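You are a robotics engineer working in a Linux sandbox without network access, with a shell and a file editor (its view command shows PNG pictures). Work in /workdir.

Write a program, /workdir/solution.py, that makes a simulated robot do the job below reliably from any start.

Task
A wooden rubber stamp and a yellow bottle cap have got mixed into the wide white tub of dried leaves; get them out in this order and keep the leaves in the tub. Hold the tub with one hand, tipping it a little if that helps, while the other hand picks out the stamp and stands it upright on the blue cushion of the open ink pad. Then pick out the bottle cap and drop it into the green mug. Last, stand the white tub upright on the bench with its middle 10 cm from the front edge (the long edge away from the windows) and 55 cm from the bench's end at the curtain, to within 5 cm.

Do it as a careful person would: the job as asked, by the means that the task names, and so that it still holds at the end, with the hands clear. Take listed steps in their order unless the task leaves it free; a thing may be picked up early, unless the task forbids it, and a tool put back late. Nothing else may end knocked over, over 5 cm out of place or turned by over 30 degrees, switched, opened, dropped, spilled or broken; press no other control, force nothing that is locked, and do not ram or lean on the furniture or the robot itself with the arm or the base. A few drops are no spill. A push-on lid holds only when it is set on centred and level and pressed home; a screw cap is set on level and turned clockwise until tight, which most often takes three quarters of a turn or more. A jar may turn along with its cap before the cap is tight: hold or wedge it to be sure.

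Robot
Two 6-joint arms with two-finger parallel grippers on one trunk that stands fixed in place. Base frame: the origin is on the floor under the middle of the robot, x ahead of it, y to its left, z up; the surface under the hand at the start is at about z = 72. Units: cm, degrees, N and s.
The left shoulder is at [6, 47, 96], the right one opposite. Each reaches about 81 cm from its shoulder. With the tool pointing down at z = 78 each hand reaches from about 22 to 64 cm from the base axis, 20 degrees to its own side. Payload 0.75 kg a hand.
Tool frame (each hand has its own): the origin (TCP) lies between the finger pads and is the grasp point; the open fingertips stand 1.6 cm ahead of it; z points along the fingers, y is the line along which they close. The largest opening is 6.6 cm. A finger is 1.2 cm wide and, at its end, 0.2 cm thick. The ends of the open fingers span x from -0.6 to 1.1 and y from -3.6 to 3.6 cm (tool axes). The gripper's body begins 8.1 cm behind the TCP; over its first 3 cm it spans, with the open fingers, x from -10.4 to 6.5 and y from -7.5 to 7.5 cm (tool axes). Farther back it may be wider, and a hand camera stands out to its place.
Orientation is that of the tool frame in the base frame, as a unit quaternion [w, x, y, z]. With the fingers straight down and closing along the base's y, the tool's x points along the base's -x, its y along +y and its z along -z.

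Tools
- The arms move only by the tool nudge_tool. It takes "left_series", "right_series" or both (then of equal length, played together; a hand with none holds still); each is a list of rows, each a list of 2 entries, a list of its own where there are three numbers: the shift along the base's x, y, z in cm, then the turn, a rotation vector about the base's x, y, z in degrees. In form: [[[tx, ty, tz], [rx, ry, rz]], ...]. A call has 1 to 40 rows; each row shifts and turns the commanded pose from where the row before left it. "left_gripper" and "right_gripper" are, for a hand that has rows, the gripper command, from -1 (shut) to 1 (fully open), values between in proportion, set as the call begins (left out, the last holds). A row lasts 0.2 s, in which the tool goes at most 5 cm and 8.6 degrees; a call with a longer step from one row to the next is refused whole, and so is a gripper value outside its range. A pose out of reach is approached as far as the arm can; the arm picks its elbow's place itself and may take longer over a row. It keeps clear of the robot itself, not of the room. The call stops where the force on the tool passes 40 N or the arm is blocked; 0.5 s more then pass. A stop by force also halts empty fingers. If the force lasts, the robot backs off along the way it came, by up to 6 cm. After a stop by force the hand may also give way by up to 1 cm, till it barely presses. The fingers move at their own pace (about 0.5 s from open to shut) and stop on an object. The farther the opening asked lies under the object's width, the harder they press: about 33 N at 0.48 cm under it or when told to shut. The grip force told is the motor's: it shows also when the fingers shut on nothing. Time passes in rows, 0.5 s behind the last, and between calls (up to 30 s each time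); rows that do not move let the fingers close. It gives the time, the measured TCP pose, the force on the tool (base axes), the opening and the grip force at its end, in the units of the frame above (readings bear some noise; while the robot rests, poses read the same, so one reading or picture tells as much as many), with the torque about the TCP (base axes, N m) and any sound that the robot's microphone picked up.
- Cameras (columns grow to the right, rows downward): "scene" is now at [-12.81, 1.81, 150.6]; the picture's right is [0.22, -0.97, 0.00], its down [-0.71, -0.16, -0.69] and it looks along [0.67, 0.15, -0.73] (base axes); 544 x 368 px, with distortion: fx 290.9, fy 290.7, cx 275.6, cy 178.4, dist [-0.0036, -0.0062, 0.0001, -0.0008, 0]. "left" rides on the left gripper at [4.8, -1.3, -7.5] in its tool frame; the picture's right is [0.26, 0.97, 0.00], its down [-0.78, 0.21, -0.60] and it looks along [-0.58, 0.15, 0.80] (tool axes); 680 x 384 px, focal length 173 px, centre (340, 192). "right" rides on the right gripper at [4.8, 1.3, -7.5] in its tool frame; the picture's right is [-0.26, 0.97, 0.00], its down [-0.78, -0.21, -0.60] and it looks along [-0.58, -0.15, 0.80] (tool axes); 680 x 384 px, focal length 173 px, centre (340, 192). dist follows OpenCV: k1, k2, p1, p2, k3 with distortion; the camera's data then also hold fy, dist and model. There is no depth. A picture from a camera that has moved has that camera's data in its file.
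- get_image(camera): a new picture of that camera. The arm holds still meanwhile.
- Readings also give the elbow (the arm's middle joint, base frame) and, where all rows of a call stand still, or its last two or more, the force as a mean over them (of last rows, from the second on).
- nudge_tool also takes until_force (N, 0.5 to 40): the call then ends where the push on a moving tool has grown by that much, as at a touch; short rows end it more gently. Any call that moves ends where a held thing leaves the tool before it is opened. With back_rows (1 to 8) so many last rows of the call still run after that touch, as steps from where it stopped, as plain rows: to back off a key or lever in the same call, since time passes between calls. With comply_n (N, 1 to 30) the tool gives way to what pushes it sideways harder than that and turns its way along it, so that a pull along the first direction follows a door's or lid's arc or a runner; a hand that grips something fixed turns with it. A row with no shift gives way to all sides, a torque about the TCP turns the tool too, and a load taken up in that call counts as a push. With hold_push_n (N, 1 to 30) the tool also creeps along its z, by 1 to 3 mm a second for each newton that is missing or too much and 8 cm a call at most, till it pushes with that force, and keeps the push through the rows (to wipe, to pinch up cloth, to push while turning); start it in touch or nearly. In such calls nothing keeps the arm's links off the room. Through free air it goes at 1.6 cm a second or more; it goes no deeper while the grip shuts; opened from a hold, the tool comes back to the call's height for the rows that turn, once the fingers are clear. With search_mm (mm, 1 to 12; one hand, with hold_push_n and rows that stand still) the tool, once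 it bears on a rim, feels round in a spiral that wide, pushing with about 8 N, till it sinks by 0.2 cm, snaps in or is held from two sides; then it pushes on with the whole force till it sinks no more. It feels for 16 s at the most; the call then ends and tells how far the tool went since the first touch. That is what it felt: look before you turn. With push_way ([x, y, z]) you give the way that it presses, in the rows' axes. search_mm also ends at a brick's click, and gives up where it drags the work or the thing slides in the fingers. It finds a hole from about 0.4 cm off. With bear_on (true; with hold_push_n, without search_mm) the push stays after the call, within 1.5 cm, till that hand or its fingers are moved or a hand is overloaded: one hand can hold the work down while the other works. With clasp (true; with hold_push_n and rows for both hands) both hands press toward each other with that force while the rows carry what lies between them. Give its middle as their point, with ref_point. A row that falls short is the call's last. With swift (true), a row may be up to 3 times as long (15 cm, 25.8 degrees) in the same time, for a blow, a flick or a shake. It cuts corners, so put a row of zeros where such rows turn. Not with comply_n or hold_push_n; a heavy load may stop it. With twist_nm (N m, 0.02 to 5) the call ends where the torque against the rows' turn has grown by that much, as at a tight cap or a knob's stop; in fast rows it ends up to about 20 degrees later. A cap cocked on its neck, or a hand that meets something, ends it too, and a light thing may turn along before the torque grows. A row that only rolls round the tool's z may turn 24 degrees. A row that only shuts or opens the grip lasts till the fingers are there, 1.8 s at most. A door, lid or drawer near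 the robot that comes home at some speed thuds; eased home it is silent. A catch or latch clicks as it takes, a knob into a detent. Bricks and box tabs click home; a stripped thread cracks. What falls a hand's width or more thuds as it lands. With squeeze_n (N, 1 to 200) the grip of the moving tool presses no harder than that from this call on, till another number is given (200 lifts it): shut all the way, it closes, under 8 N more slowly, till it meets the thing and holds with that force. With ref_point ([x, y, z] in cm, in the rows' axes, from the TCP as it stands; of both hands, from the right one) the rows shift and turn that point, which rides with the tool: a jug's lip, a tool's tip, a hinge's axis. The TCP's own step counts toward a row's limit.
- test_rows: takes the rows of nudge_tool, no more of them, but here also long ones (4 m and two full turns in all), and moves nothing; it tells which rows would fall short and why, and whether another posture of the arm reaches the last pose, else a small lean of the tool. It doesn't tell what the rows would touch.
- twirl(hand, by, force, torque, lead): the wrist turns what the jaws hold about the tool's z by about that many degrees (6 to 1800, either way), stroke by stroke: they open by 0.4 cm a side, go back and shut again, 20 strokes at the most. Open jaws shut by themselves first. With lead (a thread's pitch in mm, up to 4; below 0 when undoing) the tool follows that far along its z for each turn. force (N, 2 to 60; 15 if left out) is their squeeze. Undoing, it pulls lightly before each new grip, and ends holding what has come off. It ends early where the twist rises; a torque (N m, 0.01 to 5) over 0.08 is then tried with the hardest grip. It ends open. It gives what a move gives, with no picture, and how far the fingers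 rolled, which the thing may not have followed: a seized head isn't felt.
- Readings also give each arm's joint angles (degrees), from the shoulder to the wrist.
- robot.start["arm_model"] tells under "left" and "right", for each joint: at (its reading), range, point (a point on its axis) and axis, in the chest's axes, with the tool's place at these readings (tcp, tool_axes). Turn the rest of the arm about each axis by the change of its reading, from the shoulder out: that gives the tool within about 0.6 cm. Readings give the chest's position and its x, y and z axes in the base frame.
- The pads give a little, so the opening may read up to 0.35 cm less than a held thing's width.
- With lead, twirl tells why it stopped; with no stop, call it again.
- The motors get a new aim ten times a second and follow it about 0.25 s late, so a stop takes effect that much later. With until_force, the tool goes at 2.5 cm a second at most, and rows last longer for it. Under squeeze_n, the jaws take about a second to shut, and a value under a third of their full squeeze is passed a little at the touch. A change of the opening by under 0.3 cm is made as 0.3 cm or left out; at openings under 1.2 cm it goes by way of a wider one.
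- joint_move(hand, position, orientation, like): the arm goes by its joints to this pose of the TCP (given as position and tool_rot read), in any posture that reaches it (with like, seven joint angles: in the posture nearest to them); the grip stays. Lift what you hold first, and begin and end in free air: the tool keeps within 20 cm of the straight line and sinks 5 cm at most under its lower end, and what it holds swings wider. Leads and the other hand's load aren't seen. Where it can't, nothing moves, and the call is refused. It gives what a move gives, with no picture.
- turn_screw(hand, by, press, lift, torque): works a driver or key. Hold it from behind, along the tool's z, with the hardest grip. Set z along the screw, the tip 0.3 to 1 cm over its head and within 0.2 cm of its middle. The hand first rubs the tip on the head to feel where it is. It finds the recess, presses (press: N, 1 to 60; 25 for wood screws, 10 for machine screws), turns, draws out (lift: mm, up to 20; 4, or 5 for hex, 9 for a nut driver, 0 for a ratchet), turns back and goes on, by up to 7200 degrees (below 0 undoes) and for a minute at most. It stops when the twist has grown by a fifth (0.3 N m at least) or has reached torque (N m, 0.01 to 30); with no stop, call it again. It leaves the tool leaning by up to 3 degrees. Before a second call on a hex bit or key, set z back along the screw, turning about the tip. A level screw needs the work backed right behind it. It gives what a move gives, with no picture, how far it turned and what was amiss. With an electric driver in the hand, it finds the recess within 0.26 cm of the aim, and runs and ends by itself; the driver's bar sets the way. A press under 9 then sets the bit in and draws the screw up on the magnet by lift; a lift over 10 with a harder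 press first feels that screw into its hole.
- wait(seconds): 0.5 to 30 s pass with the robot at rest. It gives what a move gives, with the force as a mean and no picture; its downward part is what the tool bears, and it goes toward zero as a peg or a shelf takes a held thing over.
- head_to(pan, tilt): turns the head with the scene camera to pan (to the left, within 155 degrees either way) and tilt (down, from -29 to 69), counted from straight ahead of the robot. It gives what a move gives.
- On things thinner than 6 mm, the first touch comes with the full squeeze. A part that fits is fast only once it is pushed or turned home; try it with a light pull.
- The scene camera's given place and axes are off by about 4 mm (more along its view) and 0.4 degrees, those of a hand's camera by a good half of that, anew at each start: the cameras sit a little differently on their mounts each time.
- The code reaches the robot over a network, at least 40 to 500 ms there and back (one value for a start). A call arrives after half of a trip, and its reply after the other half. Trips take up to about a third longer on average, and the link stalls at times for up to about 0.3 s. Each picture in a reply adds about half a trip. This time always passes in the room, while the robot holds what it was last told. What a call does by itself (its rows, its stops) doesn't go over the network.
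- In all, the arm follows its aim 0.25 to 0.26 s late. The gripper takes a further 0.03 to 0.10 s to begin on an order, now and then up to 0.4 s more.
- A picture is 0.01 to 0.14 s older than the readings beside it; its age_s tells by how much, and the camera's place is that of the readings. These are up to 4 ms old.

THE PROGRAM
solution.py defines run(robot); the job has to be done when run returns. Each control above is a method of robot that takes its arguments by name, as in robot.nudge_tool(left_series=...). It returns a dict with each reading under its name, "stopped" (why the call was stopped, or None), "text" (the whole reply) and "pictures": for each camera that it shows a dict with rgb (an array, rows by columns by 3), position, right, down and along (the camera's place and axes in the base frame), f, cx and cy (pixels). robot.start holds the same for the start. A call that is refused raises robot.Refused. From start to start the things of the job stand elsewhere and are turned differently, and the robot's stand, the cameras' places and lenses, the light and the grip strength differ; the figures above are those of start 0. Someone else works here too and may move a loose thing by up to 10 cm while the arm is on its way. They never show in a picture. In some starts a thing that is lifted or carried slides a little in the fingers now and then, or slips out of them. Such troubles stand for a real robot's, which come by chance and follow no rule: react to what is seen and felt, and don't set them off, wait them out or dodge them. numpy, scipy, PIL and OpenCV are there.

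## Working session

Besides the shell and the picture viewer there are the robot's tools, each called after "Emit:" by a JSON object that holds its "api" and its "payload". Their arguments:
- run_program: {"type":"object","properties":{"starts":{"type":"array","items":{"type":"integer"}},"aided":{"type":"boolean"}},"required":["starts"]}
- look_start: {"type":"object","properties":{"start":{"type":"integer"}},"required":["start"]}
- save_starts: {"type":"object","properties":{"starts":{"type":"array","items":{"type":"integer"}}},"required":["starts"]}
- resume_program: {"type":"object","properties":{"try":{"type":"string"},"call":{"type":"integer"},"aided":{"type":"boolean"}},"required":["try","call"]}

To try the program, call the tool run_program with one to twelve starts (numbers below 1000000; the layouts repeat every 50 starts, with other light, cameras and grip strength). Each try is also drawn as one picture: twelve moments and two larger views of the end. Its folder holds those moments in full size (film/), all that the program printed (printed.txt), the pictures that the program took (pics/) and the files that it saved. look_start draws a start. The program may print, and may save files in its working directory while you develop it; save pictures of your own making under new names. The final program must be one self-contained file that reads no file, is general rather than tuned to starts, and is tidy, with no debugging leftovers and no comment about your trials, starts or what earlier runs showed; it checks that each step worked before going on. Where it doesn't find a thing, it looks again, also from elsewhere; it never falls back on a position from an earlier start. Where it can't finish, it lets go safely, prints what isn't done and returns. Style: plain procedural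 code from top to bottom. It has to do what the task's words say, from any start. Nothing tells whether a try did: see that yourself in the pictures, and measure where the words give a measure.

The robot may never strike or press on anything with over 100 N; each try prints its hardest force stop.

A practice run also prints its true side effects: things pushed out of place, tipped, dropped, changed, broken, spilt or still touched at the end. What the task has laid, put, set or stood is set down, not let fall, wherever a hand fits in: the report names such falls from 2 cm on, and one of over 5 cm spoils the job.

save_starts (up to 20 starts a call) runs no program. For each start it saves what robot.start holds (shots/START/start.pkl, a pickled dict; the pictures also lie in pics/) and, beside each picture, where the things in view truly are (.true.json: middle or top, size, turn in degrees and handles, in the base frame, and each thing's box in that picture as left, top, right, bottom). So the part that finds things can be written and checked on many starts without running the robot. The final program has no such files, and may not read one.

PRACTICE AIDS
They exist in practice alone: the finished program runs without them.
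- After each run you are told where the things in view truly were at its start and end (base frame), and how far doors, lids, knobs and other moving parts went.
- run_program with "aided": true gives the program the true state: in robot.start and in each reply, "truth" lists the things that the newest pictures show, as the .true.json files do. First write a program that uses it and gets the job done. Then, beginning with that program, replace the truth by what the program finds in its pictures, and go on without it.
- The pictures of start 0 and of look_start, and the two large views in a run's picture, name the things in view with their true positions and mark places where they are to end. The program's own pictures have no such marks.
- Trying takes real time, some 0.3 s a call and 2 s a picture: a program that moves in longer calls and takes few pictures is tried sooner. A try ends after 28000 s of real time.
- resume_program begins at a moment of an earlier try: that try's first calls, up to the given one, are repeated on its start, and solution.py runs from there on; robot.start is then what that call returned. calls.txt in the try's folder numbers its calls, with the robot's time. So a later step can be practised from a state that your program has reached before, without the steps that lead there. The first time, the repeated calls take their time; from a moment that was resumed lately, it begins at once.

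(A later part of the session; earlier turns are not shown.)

```bash
cd /workdir && cat src/30_planning.py src/40_motion.py
```

```text
# ---------------------------------------------------------------------------------- planning

def hand_boxes(hand):
    """The gripper's rail, its camera, the bracket opposite and the wrist, in the tool frame."""
    camera = sorted((-0.4 * SIDE[hand], -2.6 * SIDE[hand]))
    return [((-3.2, -7.4, -11.2), (2.2, 7.4, -8)), ((2.2, camera[0], -9), (6.5, camera[1], -6.8)),
            ((-11.3, -2.3, -14), (-3.2, 2.3, -8.1)), ((-3.2, -3.2, -23), (3.2, 3.2, -11.2))]


BODY_POINTS = {hand: np.vstack([box_edges(*box, spacing=3.1) for box in hand_boxes(hand)])
               for hand in HANDS}
STAMP_POINTS = np.vstack([box_edges((-3.1, -1.3, -KNOB_HEIGHT), (3.1, 1.3, -4.2), 3.2),
                          circle(KNOB_RADIUS, count=6), [(0, 0, KNOB_RADIUS)]])
NOTHING = np.zeros((0, 3))
TUB_POINTS = np.vstack([circle(TUB_RADIUS, count=24), circle(4.7, -TUB_HEIGHT, count=24)])


def finger_points(opening, sides=(-1, 1), spacing=1.3, faces=(0, 1)):
    """Points along the fingers' edges; face 0 is the inner one."""
    back = np.arange(0, 6.8, spacing)
    half_width, thickness = 0.6 + 0.33 * back, 0.2 + 0.345 * back
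    return np.vstack([np.column_stack([0.2 + a * half_width, b * (opening / 2 + c * thickness), TIP - back])
                      for a in (-1, 1) for b in sides for c in faces])


def hand_points(hand, opening):
    return np.vstack([finger_points(opening), BODY_POINTS[hand]])


def outside(*excess):
    """The distance to a solid from the excesses over its bounds; below zero inside it."""
    return np.sqrt(sum(over(e) ** 2 for e in excess)) + np.minimum(np.maximum.reduce(excess), 0)


def coordinates(points, frame=np.eye(4)):
    return np.ascontiguousarray(np.moveaxis(apply(inverse(frame), points), -1, 0), np.float32)


def to_box(xyz, low, high):
    return outside(*[np.maximum(a - c, c - b) for c, a, b in zip(xyz, low, high)])


def to_hand(points, hand, pose, opening):
    x, y, z = xyz = coordinates(points, pose)
    back, aside = TIP - z, abs(y) - opening / 2
    fingers = outside(0.95 * (abs(x - 0.2) - np.minimum(0.6 + 0.33 * back, 2.8)),
                      np.maximum(0.95 * (aside - np.minimum(0.2 + 0.345 * back, 2.7)), -aside),
                      np.maximum(-back, back - 9.7))
    return np.minimum.reduce([fingers] + [to_box(xyz, *box) for box in hand_boxes(hand)])


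def to_tub_wall(points, tub):
    x, y, z = coordinates(points, tub)
    middle = TUB_RADIUS - TUB_WALL / 2 + np.tan(np.radians(TUB_SLOPE)) * np.minimum(z, 0)
    return outside(abs(np.hypot(x, y) - middle) - TUB_WALL / 2, z)


def to_stamp(points, stamp):
    x, y, z = xyz = coordinates(points, stamp)
    return np.minimum(to_box(xyz, (-3.1, -1.3, -KNOB_HEIGHT), (3.1, 1.3, -4.2)),
                      outside(np.hypot(x, y) - KNOB_RADIUS, abs(z + 2) - 3.6))


def to_things(job, points, skip=()):
    """The distance from each point to the surroundings and to the things that are not skipped."""
    x, _, z = coordinates(points)
    gaps = [np.maximum(x - PLATFORM_FRONT, z - PLATFORM_TOP)]
    if job.front is not None:   # the back half of the bench is cluttered, low at first, then high
        gaps += [np.maximum(job.front + 29 - x, z - BENCH - 3), job.front + 41 - x]
    if job.pad is not None:
        gaps.append(to_box(coordinates(points, job.pad), (-5.5, -3.6, -9), (5.5, 10.8, 0.2)))
    if job.mug is not None:
        mug = coordinates(points, job.mug)
        gaps += [outside(np.hypot(mug[0], mug[1]) - MUG_RADIUS - 0.5, mug[2]),
                 to_box(mug, (0, -1.5, -12), (8, 1.5, -1))]
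    if 'bench' not in skip:
        gaps.append(z - BENCH)
    if 'tub' not in skip and job.tub is not None:
        gaps.append(to_tub_wall(points, job.tub))
    if 'stamp' not in skip and job.stamp is not None:
        gaps.append(to_stamp(points, job.stamp))
    return np.minimum.reduce(gaps)


def room(job, hand, pose, opening, skip=()):
    """How much room a hand has beyond its margin, which grows from the fingertips backward."""
    points = np.vstack([hand_points(hand, opening), job.load[hand]])
    margin = np.clip(0.2 + 0.16 * (TIP - points[:, 2]), 0.2, 1.5)
    return (to_things(job, apply(pose, points), skip) - margin).min(-1)


def between_hands(hand, pose, opening, other_pose, other_opening):
    other = OTHER[hand]
    ours = to_hand(apply(pose, hand_points(hand, opening)), other, other_pose, other_opening)
    theirs = to_hand(apply(other_pose, hand_points(other, other_opening)), hand, pose, opening)
    return np.minimum(ours.min(-1), theirs.min(-1))


def strain(hand, pose):
    """A cost for poses near the end of the arm's reach, a joint's stop or a straight wrist."""
    _, shoulder, elbow, forearm, pitch, roll = np.moveaxis(joints_for(hand, pose), -1, 0)
    return (over(norm(wrist_of(hand, pose)) - 55) ** 2 / 6 + over(shoulder - 60) ** 2 / 20
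            + over(elbow - 145) ** 2 / 40 + over(30 - pitch) ** 2 / 60 + over(pitch - 108) ** 2 / 50
            + over(abs(forearm) - 120) ** 2 / 300 + over(abs(roll) - 150) ** 2 / 80)


def awkwardness(job, hand, pose, opening, skip=()):
    return strain(hand, pose) + 2 * over(-room(job, hand, pose, opening, skip)) ** 2


def crowding(job, hand, pose, opening):
    """A cost for coming near the other hand where that one is now."""
    other = OTHER[hand]
    gap = between_hands(hand, pose, opening, pose_now(job, other), opening_of(job, other))
    return over(2.5 - gap) ** 2


def turning(job, hand, pose):
    """A cost for the way that the joints have to go."""
    return (norm(joints_for(hand, pose) - joints_now(job, hand)) / 200) ** 2


def rim_grip(where, lean, flip, height=0.0):
    """The tool's pose, in the tub's frame, that pinches the wall at the azimuth `where`.

    The fingers lie flat on the wall and lean along it; the more they lean, the less deep they
    can go, since the wall is round. `height` lifts the tool along the wall.
    """
    depth, angle = np.interp(abs(lean), (25, 55), (2.0, 1.2)), np.radians(abs(lean))
    behind = depth / np.tan(np.radians(72) - angle)
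    bulge = (behind + 1.2 * np.cos(angle)) ** 2 / (8 * TUB_RADIUS)
    return (turn('z', where) @ shift(TUB_RADIUS - TUB_WALL / 2 - bulge / 2, 0, 0) @ turn('y', TUB_SLOPE)
            @ shift(0, np.sign(lean) * np.minimum(abs(lean) / 15, 1) * behind / 4,
                    height - depth + 0.6 * np.sin(angle))
            @ turn('x', lean) @ turn('y', 180) @ turn('z', 90 + 180 * np.round(flip))
            @ shift(-0.2, 0, -TIP))


RIM_OPENING, CAP_OPENING, STAMP_LIFT = 2.8, 4.05, 6.6
PRICE_LIMIT = 5.0   # a grasp that costs more than this would bump into something


def plan_view(job, hand, target, distance, steep=20, apart=0):
    """A pose from which the hand's camera looks down at a point, ahead of the open fingers.

    The line of sight keeps within `steep` of the vertical, and the camera moves by `apart` at least.
    """
    def pose_for(heading, tilt, roll):
        return at(target) @ pointing(heading, tilt, roll) @ shift(-2.5, 0, -distance)

    def cost(*values):
        pose = pose_for(*values)
        eye, eye_now = (place_of(tool @ shift(4.8, 0, -7.5)) for tool in (pose, pose_now(job, hand)))
        slant = np.degrees(np.arccos((eye - target)[:, 2] / norm(eye - target)))
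        return (awkwardness(job, hand, pose, FULL_OPENING) + crowding(job, hand, pose, FULL_OPENING)
                + (over(slant - steep) / 15) ** 2 + (over(apart - norm((eye - eye_now)[:, :2])) / 3) ** 2
                + turning(job, hand, pose))

    return pose_for(*minimise(cost, (-180, 0, -180), (180, 45, 180), 600)[0])


def plan_glance(job, hand, pose, name, least):
    """A pose at least so far above the given one, and turned much alike, from which the hand's camera
    sees the whole outline of a thing, clear of the fingers and of what they hold."""
    eye, points = job.eye[hand], apply(getattr(job, name), OUTLINES[name][1][0][::3])
    held, opening = project(eye, job.load[hand])[:, 0], opening_of(job, hand)

    def cost(x, y, z, tilt):
        poses = shift(x, y, z) @ pose @ turn('y', tilt)
        column, row = np.moveaxis(project(eye, apply(inverse(poses), points)), -1, 0)
        hidden = over(18 - row) + over(row - 145) + over(abs(column - eye.centre[0]) - 290)
        if len(held):
            hidden += over(np.minimum(column - held.min(), held.max() - column) + 10)
        return ((hidden ** 2).mean(1) / 60 + over(2 - room(job, hand, poses, opening)) ** 2
                + strain(hand, poses) + crowding(job, hand, poses, opening)
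                + (x * x + y * y + z * z) / 200 + (tilt / 12) ** 2)

    best, price = minimise(cost, (-16, -16, least, -35), (16, 16, least + 12, 35), 700, 12)
    note(job, '   glance', name, best, price)  #D
    return shift(*best[:3]) @ pose @ turn('y', best[3])


def stamp_grasp(heading, tilt, roll, flip, depth):
    """The tool's pose in the stamp's frame."""
    return pointing(heading, tilt, roll + 180 * np.round(flip)) @ shift(-0.2, 0, depth)


def stamp_on_pad(half_turn, askew):
    return turn('z', 180 * np.round(half_turn) + askew) @ shift(0, 0, KNOB_HEIGHT)


def tub_room(job, tub):
    """How far the tub would be from other things; the stamp counts only once it is out."""
    skip = ['tub', 'bench'] + ['stamp'] * in_tub(job, job.stamp)
    return to_things(job, apply(tub, TUB_POINTS), skip).min(-1)


def in_tub(job, thing):
    return bool(thing is not None and norm((place_of(thing) - place_of(job.tub))[:2]) < TUB_RADIUS + 0.5)


def station_cost(job, tub):
    """The cost of standing the tub somewhere for a while: clear of things and not yet at its goal."""
    spare = tub_room(job, tub)
    spot = place_of(tub)[:, :2]
    return (over(1.5 - spare) ** 2 + over(8 - norm(spot - job.goal)) ** 2
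            + over(job.front + 9 - spot[:, 0]) ** 2 + (norm(spot - place_of(job.tub)[:2]) / 30) ** 2)


def plan_stamp(job, hand, with_hold, may_move):
    """Choose the hand's grasp on the knob, the other hand's on the tub and the tub's place."""
    other, fallen = OTHER[hand], float(tilt_of(job.stamp) > 1)
    opening = FULL_OPENING - 1.6 * fallen

    def cost(heading, tilt, roll, flip, depth, half_turn, askew, where, lean, hold_flip, x, y):
        grasp, moved = stamp_grasp(heading, tilt, roll, flip, depth), shift(x, y, 0)
        taken = moved @ job.stamp @ grasp
        lifted = shift(0, 0, STAMP_LIFT) @ taken
        placed = job.pad @ stamp_on_pad(half_turn, askew) @ grasp
        swing = norm(joints_for(hand, lifted) - joints_for(hand, placed)) / 250
        wall = to_tub_wall(apply(job.stamp @ grasp, hand_points(hand, opening)), job.tub).min(-1)
        liking = swing ** 2 + (askew / 14) ** 2 + ((tilt - 30) / 40) ** 2 + (depth - 0.3) ** 2
        total = (awkwardness(job, hand, taken, opening, ['stamp', 'tub'])
                 + awkwardness(job, hand, placed, FULL_OPENING, ['stamp'])
                 + strain(hand, taken @ shift(0, 0, -6)) + strain(hand, shift(0, 0, 4) @ placed)
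                 + 2 * over(0.9 - wall) ** 2 + 10 * over(0.2 - wall) ** 2
                 + (roll / 50) ** 2 + 1.5 * np.round(flip) + liking / (1 + 3 * fallen))
        if with_hold:
            hold = moved @ job.tub @ rim_grip(SIDE[hand] * where, lean, hold_flip)
            total += awkwardness(job, other, hold, RIM_OPENING, ['tub', 'stamp']) + (lean / 80) ** 2
            total += strain(other, shift(0, 0, 7) @ hold)
            total += fallen * over(0.5 - to_stamp(apply(hold, finger_points(RIM_OPENING)),
                                                  moved @ job.stamp).min(-1)) ** 2
        else:
            hold = pose_now(job, other)
            total += turning(job, hand, taken)
        if may_move:
            total += station_cost(job, moved @ job.tub)
        stamps = [apply(shift(x, y, z) @ job.stamp, STAMP_POINTS) for z in (0, STAMP_LIFT)]
        gaps = [between_hands(hand, pose, opening, hold, 1) for pose in (taken, lifted)]
        gaps += [to_hand(points, other, hold, 1).min(-1) + 0.5 for points in stamps]
        return total + over(2.2 - np.minimum.reduce(gaps)) ** 2

    free, askew = 12 * may_move, 10 + 18 * fallen
    best, price = minimise(cost, (-180, 5, -40, 0, 0.3 - fallen, 0, -askew, -290, -54, 0, -free, -free),
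                           (180, 62 + 23 * fallen, 40, fallen, 0.3, 1, askew, -50, 54, 1, free, free),
                           int((7000 if with_hold else 1500) * (1 + 2 * fallen)), 18)
    return SimpleNamespace(grasp=stamp_grasp(*best[:5]), opening=opening, price=price, yaw=0,
                           best=best,  #D
                           grip=(SIDE[hand] * best[7], *best[8:10]), tub=shift(*best[10:], 0) @ job.tub)


def plan_placing(job, hand, grasp):
    """The stamp's pose on the cushion that is handiest with this grasp, in the cushion's frame."""
    def cost(half_turn, askew):
        placed = job.pad @ stamp_on_pad(half_turn, askew) @ grasp
        return (awkwardness(job, hand, placed, FULL_OPENING) + strain(hand, shift(0, 0, 4) @ placed)
                + turning(job, hand, placed) + (askew / 14) ** 2)

    return stamp_on_pad(*minimise(cost, (0, -28), (1, 28), 120, 6)[0])


def plan_tipping(job, hand, grasp):
    """Poses that tip the lifted stamp over the tub's middle, so that the leaves slide off its block."""
    tool = pose_now(job, hand)
    block, holder = place_of(tool @ inverse(grasp) @ shift(0, 0, -4.8)), pose_now(job, OTHER[hand])

    def poses_for(direction, yaw, up):
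        share = np.linspace(0, 1, 5)[:, None]
        return (shift(*place_of(job.tub)[:2], block[2] + up * share) @ turn('z', direction)
                @ turn('y', 48 * share) @ turn('z', yaw * share - direction) @ at(-block) @ tool)

    def cost(direction, yaw, up):
        poses = poses_for(direction, yaw, up)[2::2]
        stamp_gap = to_hand(apply(poses, job.load[hand]), OTHER[hand], holder, 1).min(-1)
        return ((awkwardness(job, hand, poses, 2.6) + crowding(job, hand, poses, 2.6)
                 + over(1.5 - stamp_gap) ** 2).sum(0) + (yaw / 90) ** 2 + (up / 4) ** 2)

    best, price = minimise(cost, (-180, -80, 0), (180, 80, 3), 600)
    note(job, '   tipping', best, price)  #D
    return poses_for(*best[:, None])[:, 0]


def cap_grasp(heading, tilt, flip, short):
    """The tool's pose from the cap's middle, with the fingertips just above the cap's foot."""
    low = 0.35 + 0.6 * np.sin(np.radians(tilt)) - CAP_HEIGHT / 2
    return (turn('z', heading) @ shift(-short, 0, low) @ pointing(0, tilt, 180 * np.round(flip))
            @ shift(-0.2, 0, -TIP))


def plan_cap(job, hand, with_hold, may_move):
    """Choose the hand's grasp on the cap, the other hand's on the tub and the tub's place and turn."""
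    other, cap = OTHER[hand], at(place_of(inverse(job.tub) @ job.cap))
    side = azimuth(place_of(cap))

    def tub_for(x, y, yaw):
        return shift(x, y, 0) @ job.tub @ turn('z', yaw)

    def cost(heading, tilt, flip, short, where, lean, hold_flip, x, y, yaw):
        tub = tub_for(x, y, yaw)
        taken = tub @ cap @ cap_grasp(side + heading, tilt, flip, short)
        fingers = to_tub_wall(apply(taken, finger_points(CAP_OPENING, spacing=0.25, faces=[1])), tub).min(-1)
        body = to_tub_wall(apply(taken, BODY_POINTS[hand]), tub).min(-1)
        total = (awkwardness(job, hand, taken, CAP_OPENING, ['tub'])
                 + strain(hand, taken @ shift(0, 0, -7)) + (tilt / 90) ** 2 + (short / 0.5) ** 2
                 + 16 * over(0.3 - fingers) ** 2 + 60 * over(0.1 - fingers) ** 2 + over(1.2 - body) ** 2)
        if with_hold:
            hold = tub @ rim_grip(side + where, lean, hold_flip)
            total += awkwardness(job, other, hold, RIM_OPENING, ['tub'])
        else:
            hold = pose_now(job, other)
            total += turning(job, hand, taken)
        gaps = [between_hands(hand, taken @ shift(0, 0, -back), CAP_OPENING, hold, 0.7) for back in (0, 3)]
        total += 3 * over(1.4 - np.minimum(*gaps)) ** 2
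        return total + station_cost(job, tub) + (yaw / 200) ** 2 if may_move else total

    free = np.array([16, 16, 150]) * may_move
    fan = 40 if with_hold and norm(place_of(cap)[:2]) > 1.2 else 180
    options = [minimise(cost, np.r_[-fan, 0, 0, -0.5, -fan - 5, lean - 10, 0, -free],
                        np.r_[fan, 34, 1, 0.5, fan + 5, lean + 10, 1, free], 5000 if may_move else 2500, 18)
               for lean in ((-48, 48) if with_hold else (0,))]
    best, price = min(options, key=lambda option: option[1])
    return SimpleNamespace(grasp=cap_grasp(yaw_of(job.tub) - yaw_of(job.cap) + side + best[0], *best[1:4]),
                           opening=CAP_OPENING, grip=(side + best[4], *best[5:7]), tub=tub_for(*best[7:]),
                           best=best,  #D
                           yaw=best[9], price=price)


def plan_lift(job, hand):
    """The end of a straight way up out of the tub that keeps off its wall and off the other hand."""
    start, opening = pose_now(job, hand), opening_of(job, hand)
    shares = np.array([[0.15], [0.3], [0.5], [0.75], [1]])

    def cost(x, y):
        poses = shift(x * shares, y * shares, 7.5 * shares) @ start
        return (3 * awkwardness(job, hand, poses, opening, ['bench']) + crowding(job, hand, poses, opening)
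                + (x * x + y * y) / 100).sum(0)

    return shift(*minimise(cost, (-8, -8), (8, 8), 200, 8)[0], 7.5) @ start


def tub_path(start, end, yaw, bow, shares):
    """The tub's poses on a way that may bow to one side; one row of poses for each share."""
    line = end - place_of(start)[:2]
    aside = line[..., ::-1] * (-1, 1) / (norm(line)[..., None] + 1e-6) * np.asarray(bow)[..., None]
    steps = [line * s + aside * np.sin(np.pi * s) for s in shares]
    return np.array([shift(step[..., 0], step[..., 1], 0) @ start @ turn('z', yaw * s)
                     for step, s in zip(steps, shares)])


def plan_carry(job, hand, end, yaw):
    """Choose a grip and a way to take the tub to a spot, turned by `yaw` unless that is None."""
    def cost(where, lean, flip, x, y, turned, bow):
        tubs = tub_path(job.tub, end + np.column_stack([x, y]), turned, bow, np.linspace(0, 1, 5))
        holds = tubs @ rim_grip(where, lean, flip)
        spare = tub_room(job, tubs[1:])
        total = (awkwardness(job, hand, holds, RIM_OPENING, ['tub']).max(0)
                 + strain(hand, tubs[[0, -1]] @ rim_grip(where, lean, flip, 6)).sum(0)
                 + 2 * over(1.2 - spare.min(0)) ** 2 + (x * x + y * y) / 3 + (bow / 15) ** 2
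                 + (lean / 70) ** 2)
        rolls = abs(np.diff(joints_for(hand, holds), axis=0)).max((0, 2))
        return total + over(rolls - 50) / 10 + (turned / 200 if yaw is None else (turned - yaw) / 12) ** 2

    best, price = minimise(cost, (-180, -42, 0, -3, -3, -150, -9), (180, 42, 1, 3, 3, 150, 9), 1200, 18)
    return SimpleNamespace(hand=hand, grip=best[:3], end=end + best[3:5], yaw=best[5], bow=best[6],
                           price=price)


# ------------------------------------------------------------------------------------ motion

def read_pose(job, hand):
    w, x, y, z = job.state[hand + '_tool_rot']
    pose = at(job.state[hand + '_position'])
    pose[:3, :3] = Rotation.from_quat([x, y, z, w]).as_matrix()
    return pose


def joints_read(job, hand):
    return joints_for(hand, read_pose(job, hand))


def joints_now(job, hand):
    """The joint angles, corrected by what the hand's camera has told about them."""
    return joints_read(job, hand) + job.offset[hand]


def pose_now(job, hand):
    return tool_pose(hand, joints_now(job, hand))


def opening_of(job, hand):
    return job.state[hand + '_width']


def lead_of(job, hand):
    """How far each joint's aim lies ahead of it, as a share of its friction."""
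    return np.clip((job.aim[hand] - joints_read(job, hand)) / JOINT_FRICTION, -1, 1)


def send(job, hand, aims):
    """Take the arm's aim through a row of joint angles; False if the arm was stopped."""
    start = joints_read(job, hand) + JOINT_FRICTION * lead_of(job, hand)
    poses, rows = tool_pose(hand, np.vstack([start, aims])), []
    for step, turned in zip(np.diff(place_of(poses), axis=0), rotation_between(poses[:-1], poses[1:])):
        count = int(max(norm(step) / 4.5, norm(turned) / 8)) + 1
        rows += [[(step / count).tolist(), (turned / count).tolist()]] * count
    if sabotage(job, hand, rows): return False  #D
    for k in range(0, len(rows), 40):
        job.state = job.robot.nudge_tool(**{hand + '_series': rows[k:k + 40]})
        if job.state['stopped']:
            note(job, 'STOPPED', hand, job.state['stopped'], job.state[hand + '_force'])  #D
            job.aim[hand] = joints_read(job, hand)
            return False
    job.aim[hand] = aims[-1]
    return True


def play(job, hand, path):
    """Follow a path of joint angles, leading each joint by its friction; False if it was stopped."""
    last, lead, aims = joints_now(job, hand), lead_of(job, hand), []
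    for joints in path:
        last, lead = joints, np.clip(lead + (joints - last) / 0.1, -1, 1)
        aims.append(joints + JOINT_FRICTION * lead - job.offset[hand])
    return send(job, hand, aims)


def rest(job, hand):
    """Take the lead off the joints, since they creep after it, but for a light push downward."""
    send(job, hand, [joints_read(job, hand) + JOINT_FRICTION * (0, 0.4, 0, 0, 0, 0)])


def is_at(job, hand, target, tolerance):
    """Whether a hand is within so many cm of a pose; 5 degrees count as 1 cm."""
    pose = pose_now(job, hand)
    return max(norm(place_of(target) - place_of(pose)), norm(rotation_between(pose, target)) / 5) < tolerance


def paced(poses, pace):
    """Shares of a way, one for each row, that start and end gently; `pace` is in cm a row."""
    length = max(norm(np.diff(place_of(poses), axis=0)).sum(),
                 norm(rotation_between(poses[:-1], poses[1:])).sum() / 2.5)
    even = np.linspace(0, 1, int(1.3 * length / pace) + 3)[1:]
    return even - 0.1 * np.sin(2 * np.pi * even)


def move(job, hand, target, pace=2.0, tolerance=0.25, corrections=2):
    """Go straight to a pose and correct what is left over; False if the arm was stopped."""
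    for attempt in range(corrections + 1):
        if is_at(job, hand, target, tolerance):
            break
        start = pose_now(job, hand)
        shares = paced(np.array([start, target]), pace)
        if not play(job, hand, joints_for(hand, blend(start, target, shares))):
            return False
        note(job, '   move', hand, attempt, 'left', place_of(pose_now(job, hand)) - place_of(target), rotation_between(target, pose_now(job, hand)), level=2)  #D
    return True


def sweep(job, hand, poses, pace=1.5):
    """Go through a row of poses without a halt."""
    joints = np.vstack([joints_now(job, hand), joints_for(hand, poses[1:])])
    shares, marks = paced(poses, pace), np.linspace(0, 1, len(poses))
    return play(job, hand, np.column_stack([np.interp(shares, marks, joint) for joint in joints.T]))


def travel(job, hand, target):
    """Go to a pose by the joints, bending the way round whatever lies on it."""
    start, end, other = joints_now(job, hand), joints_for(hand, target), OTHER[hand]
    opening, shares = opening_of(job, hand), np.linspace(0, 1, 19)

    def path_for(bend, shares):
        return start + shares[:, None] * (end - start) + np.sin(np.pi * shares)[:, None] * bend

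    def spare(poses):
        gap = between_hands(hand, poses, opening, pose_now(job, other), opening_of(job, other))
        return np.minimum(room(job, hand, poses, opening), gap - 1)

    ends = spare(tool_pose(hand, np.array([start, end])))
    wanted = np.minimum(2, np.minimum(ends[0] + 6 * shares, ends[1] + 6 * (1 - shares)))

    def cost(*bend):
        bend = np.stack(bend, -1)
        path = path_for(bend[:, None], shares)
        limits = over(20 - path[..., 4]) + over(path[..., 1] - 66) + over(abs(path[..., 5]) - 170)
        short = over(wanted - spare(tool_pose(hand, path)))
        return (short ** 2 + (limits / 10) ** 2).sum(1) + (norm(bend) / 50) ** 2

    bend = np.zeros(6)
    if cost(*bend[:, None])[0] > 0.15:
        widest = np.array([20, 30, 30, 40, 30, 50])
        bend, price = minimise(cost, -widest, widest, 240, 10)
        note(job, '   bend', hand, bend, price)  #D
    rows = paced(tool_pose(hand, path_for(bend, shares)), 3.0)
    return play(job, hand, path_for(bend, rows)) and move(job, hand, target, tolerance=0.8, corrections=1)


def set_fingers(job, hand, opening, squeeze=200):
    """Open or shut the fingers; gives the opening that they reach."""
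    job.state = job.robot.nudge_tool(**{hand + '_series': [[[0, 0, 0], [0, 0, 0]]] * 2,
                                        hand + '_gripper': 2 * opening / FULL_OPENING - 1},
                                     squeeze_n=squeeze)
    note(job, '   fingers', hand, opening, '->', opening_of(job, hand), job.state[hand + '_grip_force'], job.state['stopped'])  #D
    return opening_of(job, hand)


def park(job, hand):
    """Take a hand out of the scene camera's view of the bench."""
    target = shift(33, 40 * SIDE[hand], 100) @ pointing(-20 * SIDE[hand], 0)
    for attempt in range(3):
        if is_at(job, hand, target, 4):
            return
        if attempt > 0:
            move(job, hand, pose_now(job, hand) @ shift(0, 0, -4), corrections=0)
        travel(job, hand, target)
```

```bash
cd /workdir && cat src/50_looking.py
```

```text
# ----------------------------------------------------------------------------------- looking

def take_view(job, camera):
    picture = job.robot.get_image(camera=camera)['pictures'][camera]
    job.pictures.append(picture)  #D
    if camera == 'scene':
        return view_of(picture)
    tool = pose_now(job, camera)
    view = view_of(picture, tool @ inverse(read_pose(job, camera)))
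    view.fingers = [apply(inverse(view.camera) @ tool, finger_points(opening_of(job, camera), [side]))
                    for side in (-1, 1)]
    return view


def learn_offsets(job, hand, seen, expected, doubt):
    """Correct the joint readings by a level thing of known height that the hand's camera saw.

    This is a Kalman step; `doubt` tells how well the thing's place, height and tilt are known.
    Gives the change of the hand's pose.
    """
    joints, before = joints_now(job, hand), pose_now(job, hand)
    tried = tool_pose(hand, joints + np.vstack([np.zeros(6), np.eye(6)])) @ inverse(before) @ seen
    values = np.hstack([place_of(tried), np.degrees(tried[:, :2, 2])])
    slopes, error = (values[1:] - values[0]).T, np.r_[expected, 0, 0] - values[0]
    drift = 0.15 + 0.012 * abs(joints - job.learnt_at[hand]) * (JOINT_DOUBT / 2)
    spread = job.spread[hand] + np.diag(drift ** 2)
    total = slopes @ spread @ slopes.T + np.diag(np.array(doubt)[[0, 0, 1, 2, 2]] ** 2)
    if error[:2] @ np.linalg.solve(total[:2, :2], error[:2]) > 12:   # the thing has been moved
        total[:2, :2] += 100 * np.eye(2)
    gain = spread @ slopes.T @ np.linalg.inv(total)
    job.offset[hand] = job.offset[hand] + gain @ error
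    job.spread[hand], job.learnt_at[hand] = spread - gain @ slopes @ spread, joints
    note(job, '      learn', hand, 'err', error, 'offs', job.offset[hand])  #D
    return pose_now(job, hand) @ inverse(before)


def update(job, name, pose):
    """Note where a thing stands now, level and turned as before; gives how far it has moved."""
    old = getattr(job, name)
    step = (place_of(pose) - place_of(old)) * (1, 1, 0)
    new = at(step) @ old
    if name == 'pad':
        new = new @ turn('z', wrap(yaw_of(pose) - yaw_of(old), 180))
    for thing in ('stamp', 'cap'):
        if name == 'tub' and in_tub(job, getattr(job, thing)):
            setattr(job, thing, at(step) @ getattr(job, thing))
    setattr(job, name, new)
    return norm(step)


def see(job, hand, name, least=0.37):
    """Take a view with a hand's camera and find the tub, the pad or the mug in it.

    The view tells where the thing was found, if it was, and how far it had moved.
    """
    view, expected = take_view(job, hand), place_of(getattr(job, name))
    for span in (3, 12):
        pose, share = find_outline(view, name, expected, span, by_hand=True)
        note(job, '   see', hand, name, 'pic', len(job.pictures) - 1, place_of(pose) - expected, 'share', share)  #D
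        if share >= least:
            doubt = {'tub': (0.25, 0.05, 0.4), 'pad': (0.8, 0.15, 2.0), 'mug': (0.8, 0.2, 2.0)}[name]
            change = learn_offsets(job, hand, pose, expected, doubt)
            view.camera, view.found = change @ view.camera, change @ pose
            view.moved = update(job, name, view.found)
            draw(job, view, [apply(view.found, OUTLINES[name][1][0])], name)  #D
            break
    else:  #D
        draw(job, view, [], 'no ' + name)  #D
    return view


def survey(job, camera='scene'):
    """Look for the tub, the pad and the mug, near their last places first; gives the view."""
    view = take_view(job, camera)
    view.names = []
    for name in OUTLINES:
        old = getattr(job, name)
        areas = [] if old is None else [(place_of(old), 13, 0.5)]
        for around, span, enough in areas + [((41, 0), (21, 50), 0.25 if name == 'pad' and not areas else 0.55)]:
            pose, share = find_outline(view, name, np.array(around), span, camera != 'scene')
            note(job, 'survey', name, place_of(pose), 'share', share)  #D
            if share >= enough:
                view.names.append(name)
                break
        pose = shift(*place_of(pose)[:2], BENCH + OUTLINES[name][2]) @ turn('z', yaw_of(pose))
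        if name not in view.names or areas and norm(place_of(pose) - place_of(old)) < 1.8:
            continue
        if name == 'pad':
            job.pad = with_lid(view, pose)
        elif name == 'mug':
            job.mug = with_handle(view, pose)
        elif old is None:
            job.tub = pose
        else:
            update(job, name, pose)
    draw(job, view, [apply(getattr(job, n), OUTLINES[n][1][0]) for n in view.names], 'survey')  #D
    return view


def find_things(job, wanted):
    """With both hands out of the way, look until the wanted things have been seen.

    Gives the scene camera's last view.
    """
    for hand in HANDS:
        park(job, hand)
    missing = set(wanted)
    for pan in (0, 15, -15):
        job.state = job.robot.head_to(pan=pan, tilt=52)
        view = survey(job)
        missing -= set(view.names)
        if not missing:
            return view
    for hand in HANDS:
        travel(job, hand, plan_view(job, hand, np.array([33, 15 * SIDE[hand], BENCH]), 24))
        missing -= set(survey(job, hand).names)
        park(job, hand)
        if not missing:
            return view
    raise Unfinished('the ' + ' and the '.join(sorted(missing)) + ' could not be found')


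def look_at(job, hand, name, distance, steep=20):
    """Bring a hand's camera over the tub, the pad or the mug, and find it; gives the view."""
    for attempt in range(4):
        target = place_of(getattr(job, name))
        travel(job, hand, plan_view(job, hand, target, distance + 3 * (attempt // 2), steep))
        view = see(job, hand, name)
        if view.moved < 2.5:
            return view
        if view.found is None and attempt > 0:
            park(job, hand)
        survey(job)
    raise Unfinished('the ' + name + ' was not found from close by')


def brightness(view):
    return cv2.GaussianBlur(view.rgb[..., 0].astype(np.float32), (0, 0), 0.7)


def find_end(job, view):
    """The y of the bench's end at the curtain, where the floor shows beyond it."""
    x, y, _ = place_of(job.tub)
    xs, ys = np.arange(x - 22, x + 8, 0.5), np.arange(y + 30, y + 80, 0.25)
    for pan in (15, 30, 45):
        end, votes = first_step(top_view(view, brightness(view), xs, ys, BENCH), ys)
        note(job, 'end', end, votes)  #D
        if votes >= 10:
            return end
        job.state = job.robot.head_to(pan=pan, tilt=52)
        view = take_view(job, 'scene')
        job.state = job.robot.head_to(pan=0, tilt=52)
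    raise Unfinished("the bench's end was not found")


def find_front(job):
    """The x of the bench's front edge, measured in a hand's view that also shows the tub."""
    first = 'left' if place_of(job.tub)[1] > 0 else 'right'
    for hand, back in ((first, 7), (OTHER[first], 7), (first, 12), (OTHER[first], 10)):
        set_fingers(job, hand, RIM_OPENING)
        poses = (at(place_of(job.tub) - (back, 0, 0)) @ pointing(-80 * SIDE[hand], np.arange(12, 40, 4))
                 @ shift(-2.5, 0, -11))
        travel(job, hand, poses[(strain(hand, poses) < 0.3).argmax()])
        view = see(job, hand, 'tub')
        x, y, _ = place_of(job.tub)
        xs, ys = np.arange(x - 7, x - 40, -0.25), np.arange(y - 25, y + 25, 0.5)
        front, votes = first_step(top_view(view, brightness(view), xs, ys, BENCH).T, xs)
        note(job, 'front', front, votes)  #D
        draw(job, view, [] if front is None else [np.array([[front, v, BENCH] for v in ys[::2]])], 'front')  #D
        if view.found is not None and votes >= 10:
            return front
        find_things(job, ['tub'])
    raise Unfinished("the bench's front edge was not found")


def ground_under(job, x, y):
    """The height of what a small thing rests on at a spot."""
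    in_the_tub = np.hypot(x - job.tub[0, 3], y - job.tub[1, 3]) < TUB_RADIUS
    on_the_pad = (abs(place_of(inverse(job.pad) @ shift(x, y, 0))[..., :2]) < (5.5, 3.6)).all(-1)
    return BENCH + TUB_FLOOR * in_the_tub + CUSHION_HEIGHT * on_the_pad


def lying_cap(job, x, y):
    """The cap's pose at a spot: flat, but near the tub's wall it rides up and leans inward."""
    out = np.stack([x, y], -1) - place_of(job.tub)[:2]
    radius = norm(out) * (norm(out) < TUB_RADIUS)
    rise, lean = (np.interp(radius, (2.5, 3.1, 3.9), values) for values in ((0, 0.9, 1.7), (0, 45, 72)))
    return (shift(x, y, ground_under(job, x, y) + CAP_HEIGHT / 2 + rise)
            @ turn('z', azimuth(out)) @ turn('y', -lean))


def fallen_stamp(job, x, y, heading, tilt, spin, gap):
    """The pose of a stamp that lies or leans with its middle over a spot and a gap below it."""
    pose = turn('z', heading) @ turn('y', tilt) @ turn('z', spin) @ shift(0, 0, 2.5)
    lowest = np.minimum(apply(pose, STAMP_POINTS)[..., 2].min(-1), pose[..., 2, 3] - KNOB_RADIUS)
    return shift(x, y, ground_under(job, x, y) + gap - lowest) @ pose


def nearest_thing(job, spot):
    return min(OUTLINES, key=lambda name: norm((place_of(getattr(job, name)) - spot)[:2]))


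def find_cap(job, hand, view, spot):
    """The cap's middle near a spot, as a level pose, or None."""
    fit = fit_solid([view], 'cap', lambda x, y: lying_cap(job, spot[0] + x, spot[1] + y), (4, 4),
                    in_leaves=in_tub(job, at(spot)))
    note(job, '   cap', place_of(fit.pose), 'from tub', place_of(fit.pose)[:2] - place_of(job.tub)[:2], 'share', fit.share, 'score', fit.score)  #D
    draw(job, view, [apply(fit.pose, part) for part in CAP_PARTS], 'cap', True)  #D
    return at(place_of(fit.pose)) if fit.good else None


def find_stamp(job, hand, view, spot):
    """The stamp's pose near a spot, or None. One that seems to have fallen is seen from two sides."""
    def standing(x, y, yaw):
        x, y = spot[0] + x, spot[1] + y
        return shift(x, y, ground_under(job, x, y) + KNOB_HEIGHT) @ turn('z', yaw)

    def fallen(x, y, heading, tilt, spin, gap):
        return fallen_stamp(job, spot[0] + x, spot[1] + y, heading, tilt + 55, spin, gap + 0.3)

    views, in_leaves = [view], in_tub(job, at(spot))
    for second in (False, True):
        if second:
            travel(job, hand, plan_view(job, hand, np.r_[spot[:2], BENCH + 4], 13, steep=30, apart=12))
            views.append(see(job, hand, nearest_thing(job, spot)))
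        fit = fit_solid(views, 'stamp', standing, (3.5, 3.5, 90), 1500, in_leaves=in_leaves)
        other = fit_solid(views, 'stamp', fallen, (3.5, 3.5, 180, 45, 90, 0.3), 6000, in_leaves=in_leaves)
        note(job, '   stamp up', place_of(fit.pose), yaw_of(fit.pose), 'share', fit.share, 'score', fit.score, '| fallen', place_of(other.pose), tilt_of(other.pose), other.share, other.score)  #D
        upright = fit.score > (0.88 if in_leaves else 0.8) * other.score or tilt_of(other.pose) < 15
        fit = fit if upright else other
        draw(job, views[-1], [apply(fit.pose, part) for part in STAMP_PARTS], 'stamp', True)  #D
        if upright or not fit.good:
            break
    return fit.pose if fit.good else None


def inspect(job, hand, name, spot):
    """Look from above for the stamp or the cap near a spot; gives its pose or None."""
    park(job, OTHER[hand])
    near = nearest_thing(job, spot)
    if near != 'mug' and norm((place_of(getattr(job, near)) - spot)[:2]) < TUB_RADIUS:
        spot = (spot - place_of(getattr(job, near))) * (near == 'pad')
        view = look_at(job, hand, near, 10 if near == 'tub' else 13)
        spot = spot + place_of(getattr(job, near))
    else:
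        travel(job, hand, plan_view(job, hand, np.r_[spot[:2], BENCH + 4], 13))
        view = see(job, hand, near)
        spot = patches(view, SOLIDS[name][0], np.r_[spot[:2], BENCH + 2], 5, 1.5)[0][0]
    return {'stamp': find_stamp, 'cap': find_cap}[name](job, hand, view, spot)


def locate(job, hand, name):
    """Find the stamp or the cap where it was last, or else wherever the bench shows its colour."""
    last = getattr(job, name)
    pose = None if last is None else inspect(job, hand, name, place_of(last))
    if pose is None:
        setattr(job, name, None)
        view, middle = find_things(job, ['tub']), np.array([job.front + 15, 0, BENCH + 1.5])
        found = patches(view, SOLIDS[name][0], middle, (14, 52), 1.0, count=3)
        note(job, 'patches', name, found)  #D
        for spot in [spot for spot, amount in found if amount > 0.12] + [place_of(job.tub)]:
            pose = inspect(job, hand if spot[1] * SIDE[hand] > -10 else OTHER[hand], name, spot)
            if pose is not None:
                break
    setattr(job, name, pose)
    return pose is not None


def refit(job, hand, name):
    """Correct the place of the stamp or the cap from close by; gives by how much, or None."""
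    planned = place_of(getattr(job, name))
    view = see(job, hand, nearest_thing(job, planned))
    old = getattr(job, name)

    def pose_for(x, y, z):
        level = shift(x, y, 0) @ old if name == 'stamp' else lying_cap(job, old[0, 3] + x, old[1, 3] + y)
        return shift(0, 0, z) @ level

    span = 4.5 if name == 'cap' else 2.5
    fit = fit_solid([view], name, pose_for, (span, span, 1 if view.found is None else 0.2), 1200, prior=10,
                    in_leaves=in_tub(job, old))
    note(job, '   refit', name, place_of(fit.pose) - place_of(old), 'share', fit.share)  #D
    draw(job, view, [apply(fit.pose, part) for part in SOLIDS[name][1]], name, True)  #D
    if not fit.good:
        return None
    setattr(job, name, at(place_of(fit.pose) - place_of(old)) @ old)
    return norm(place_of(fit.pose) - planned)
```

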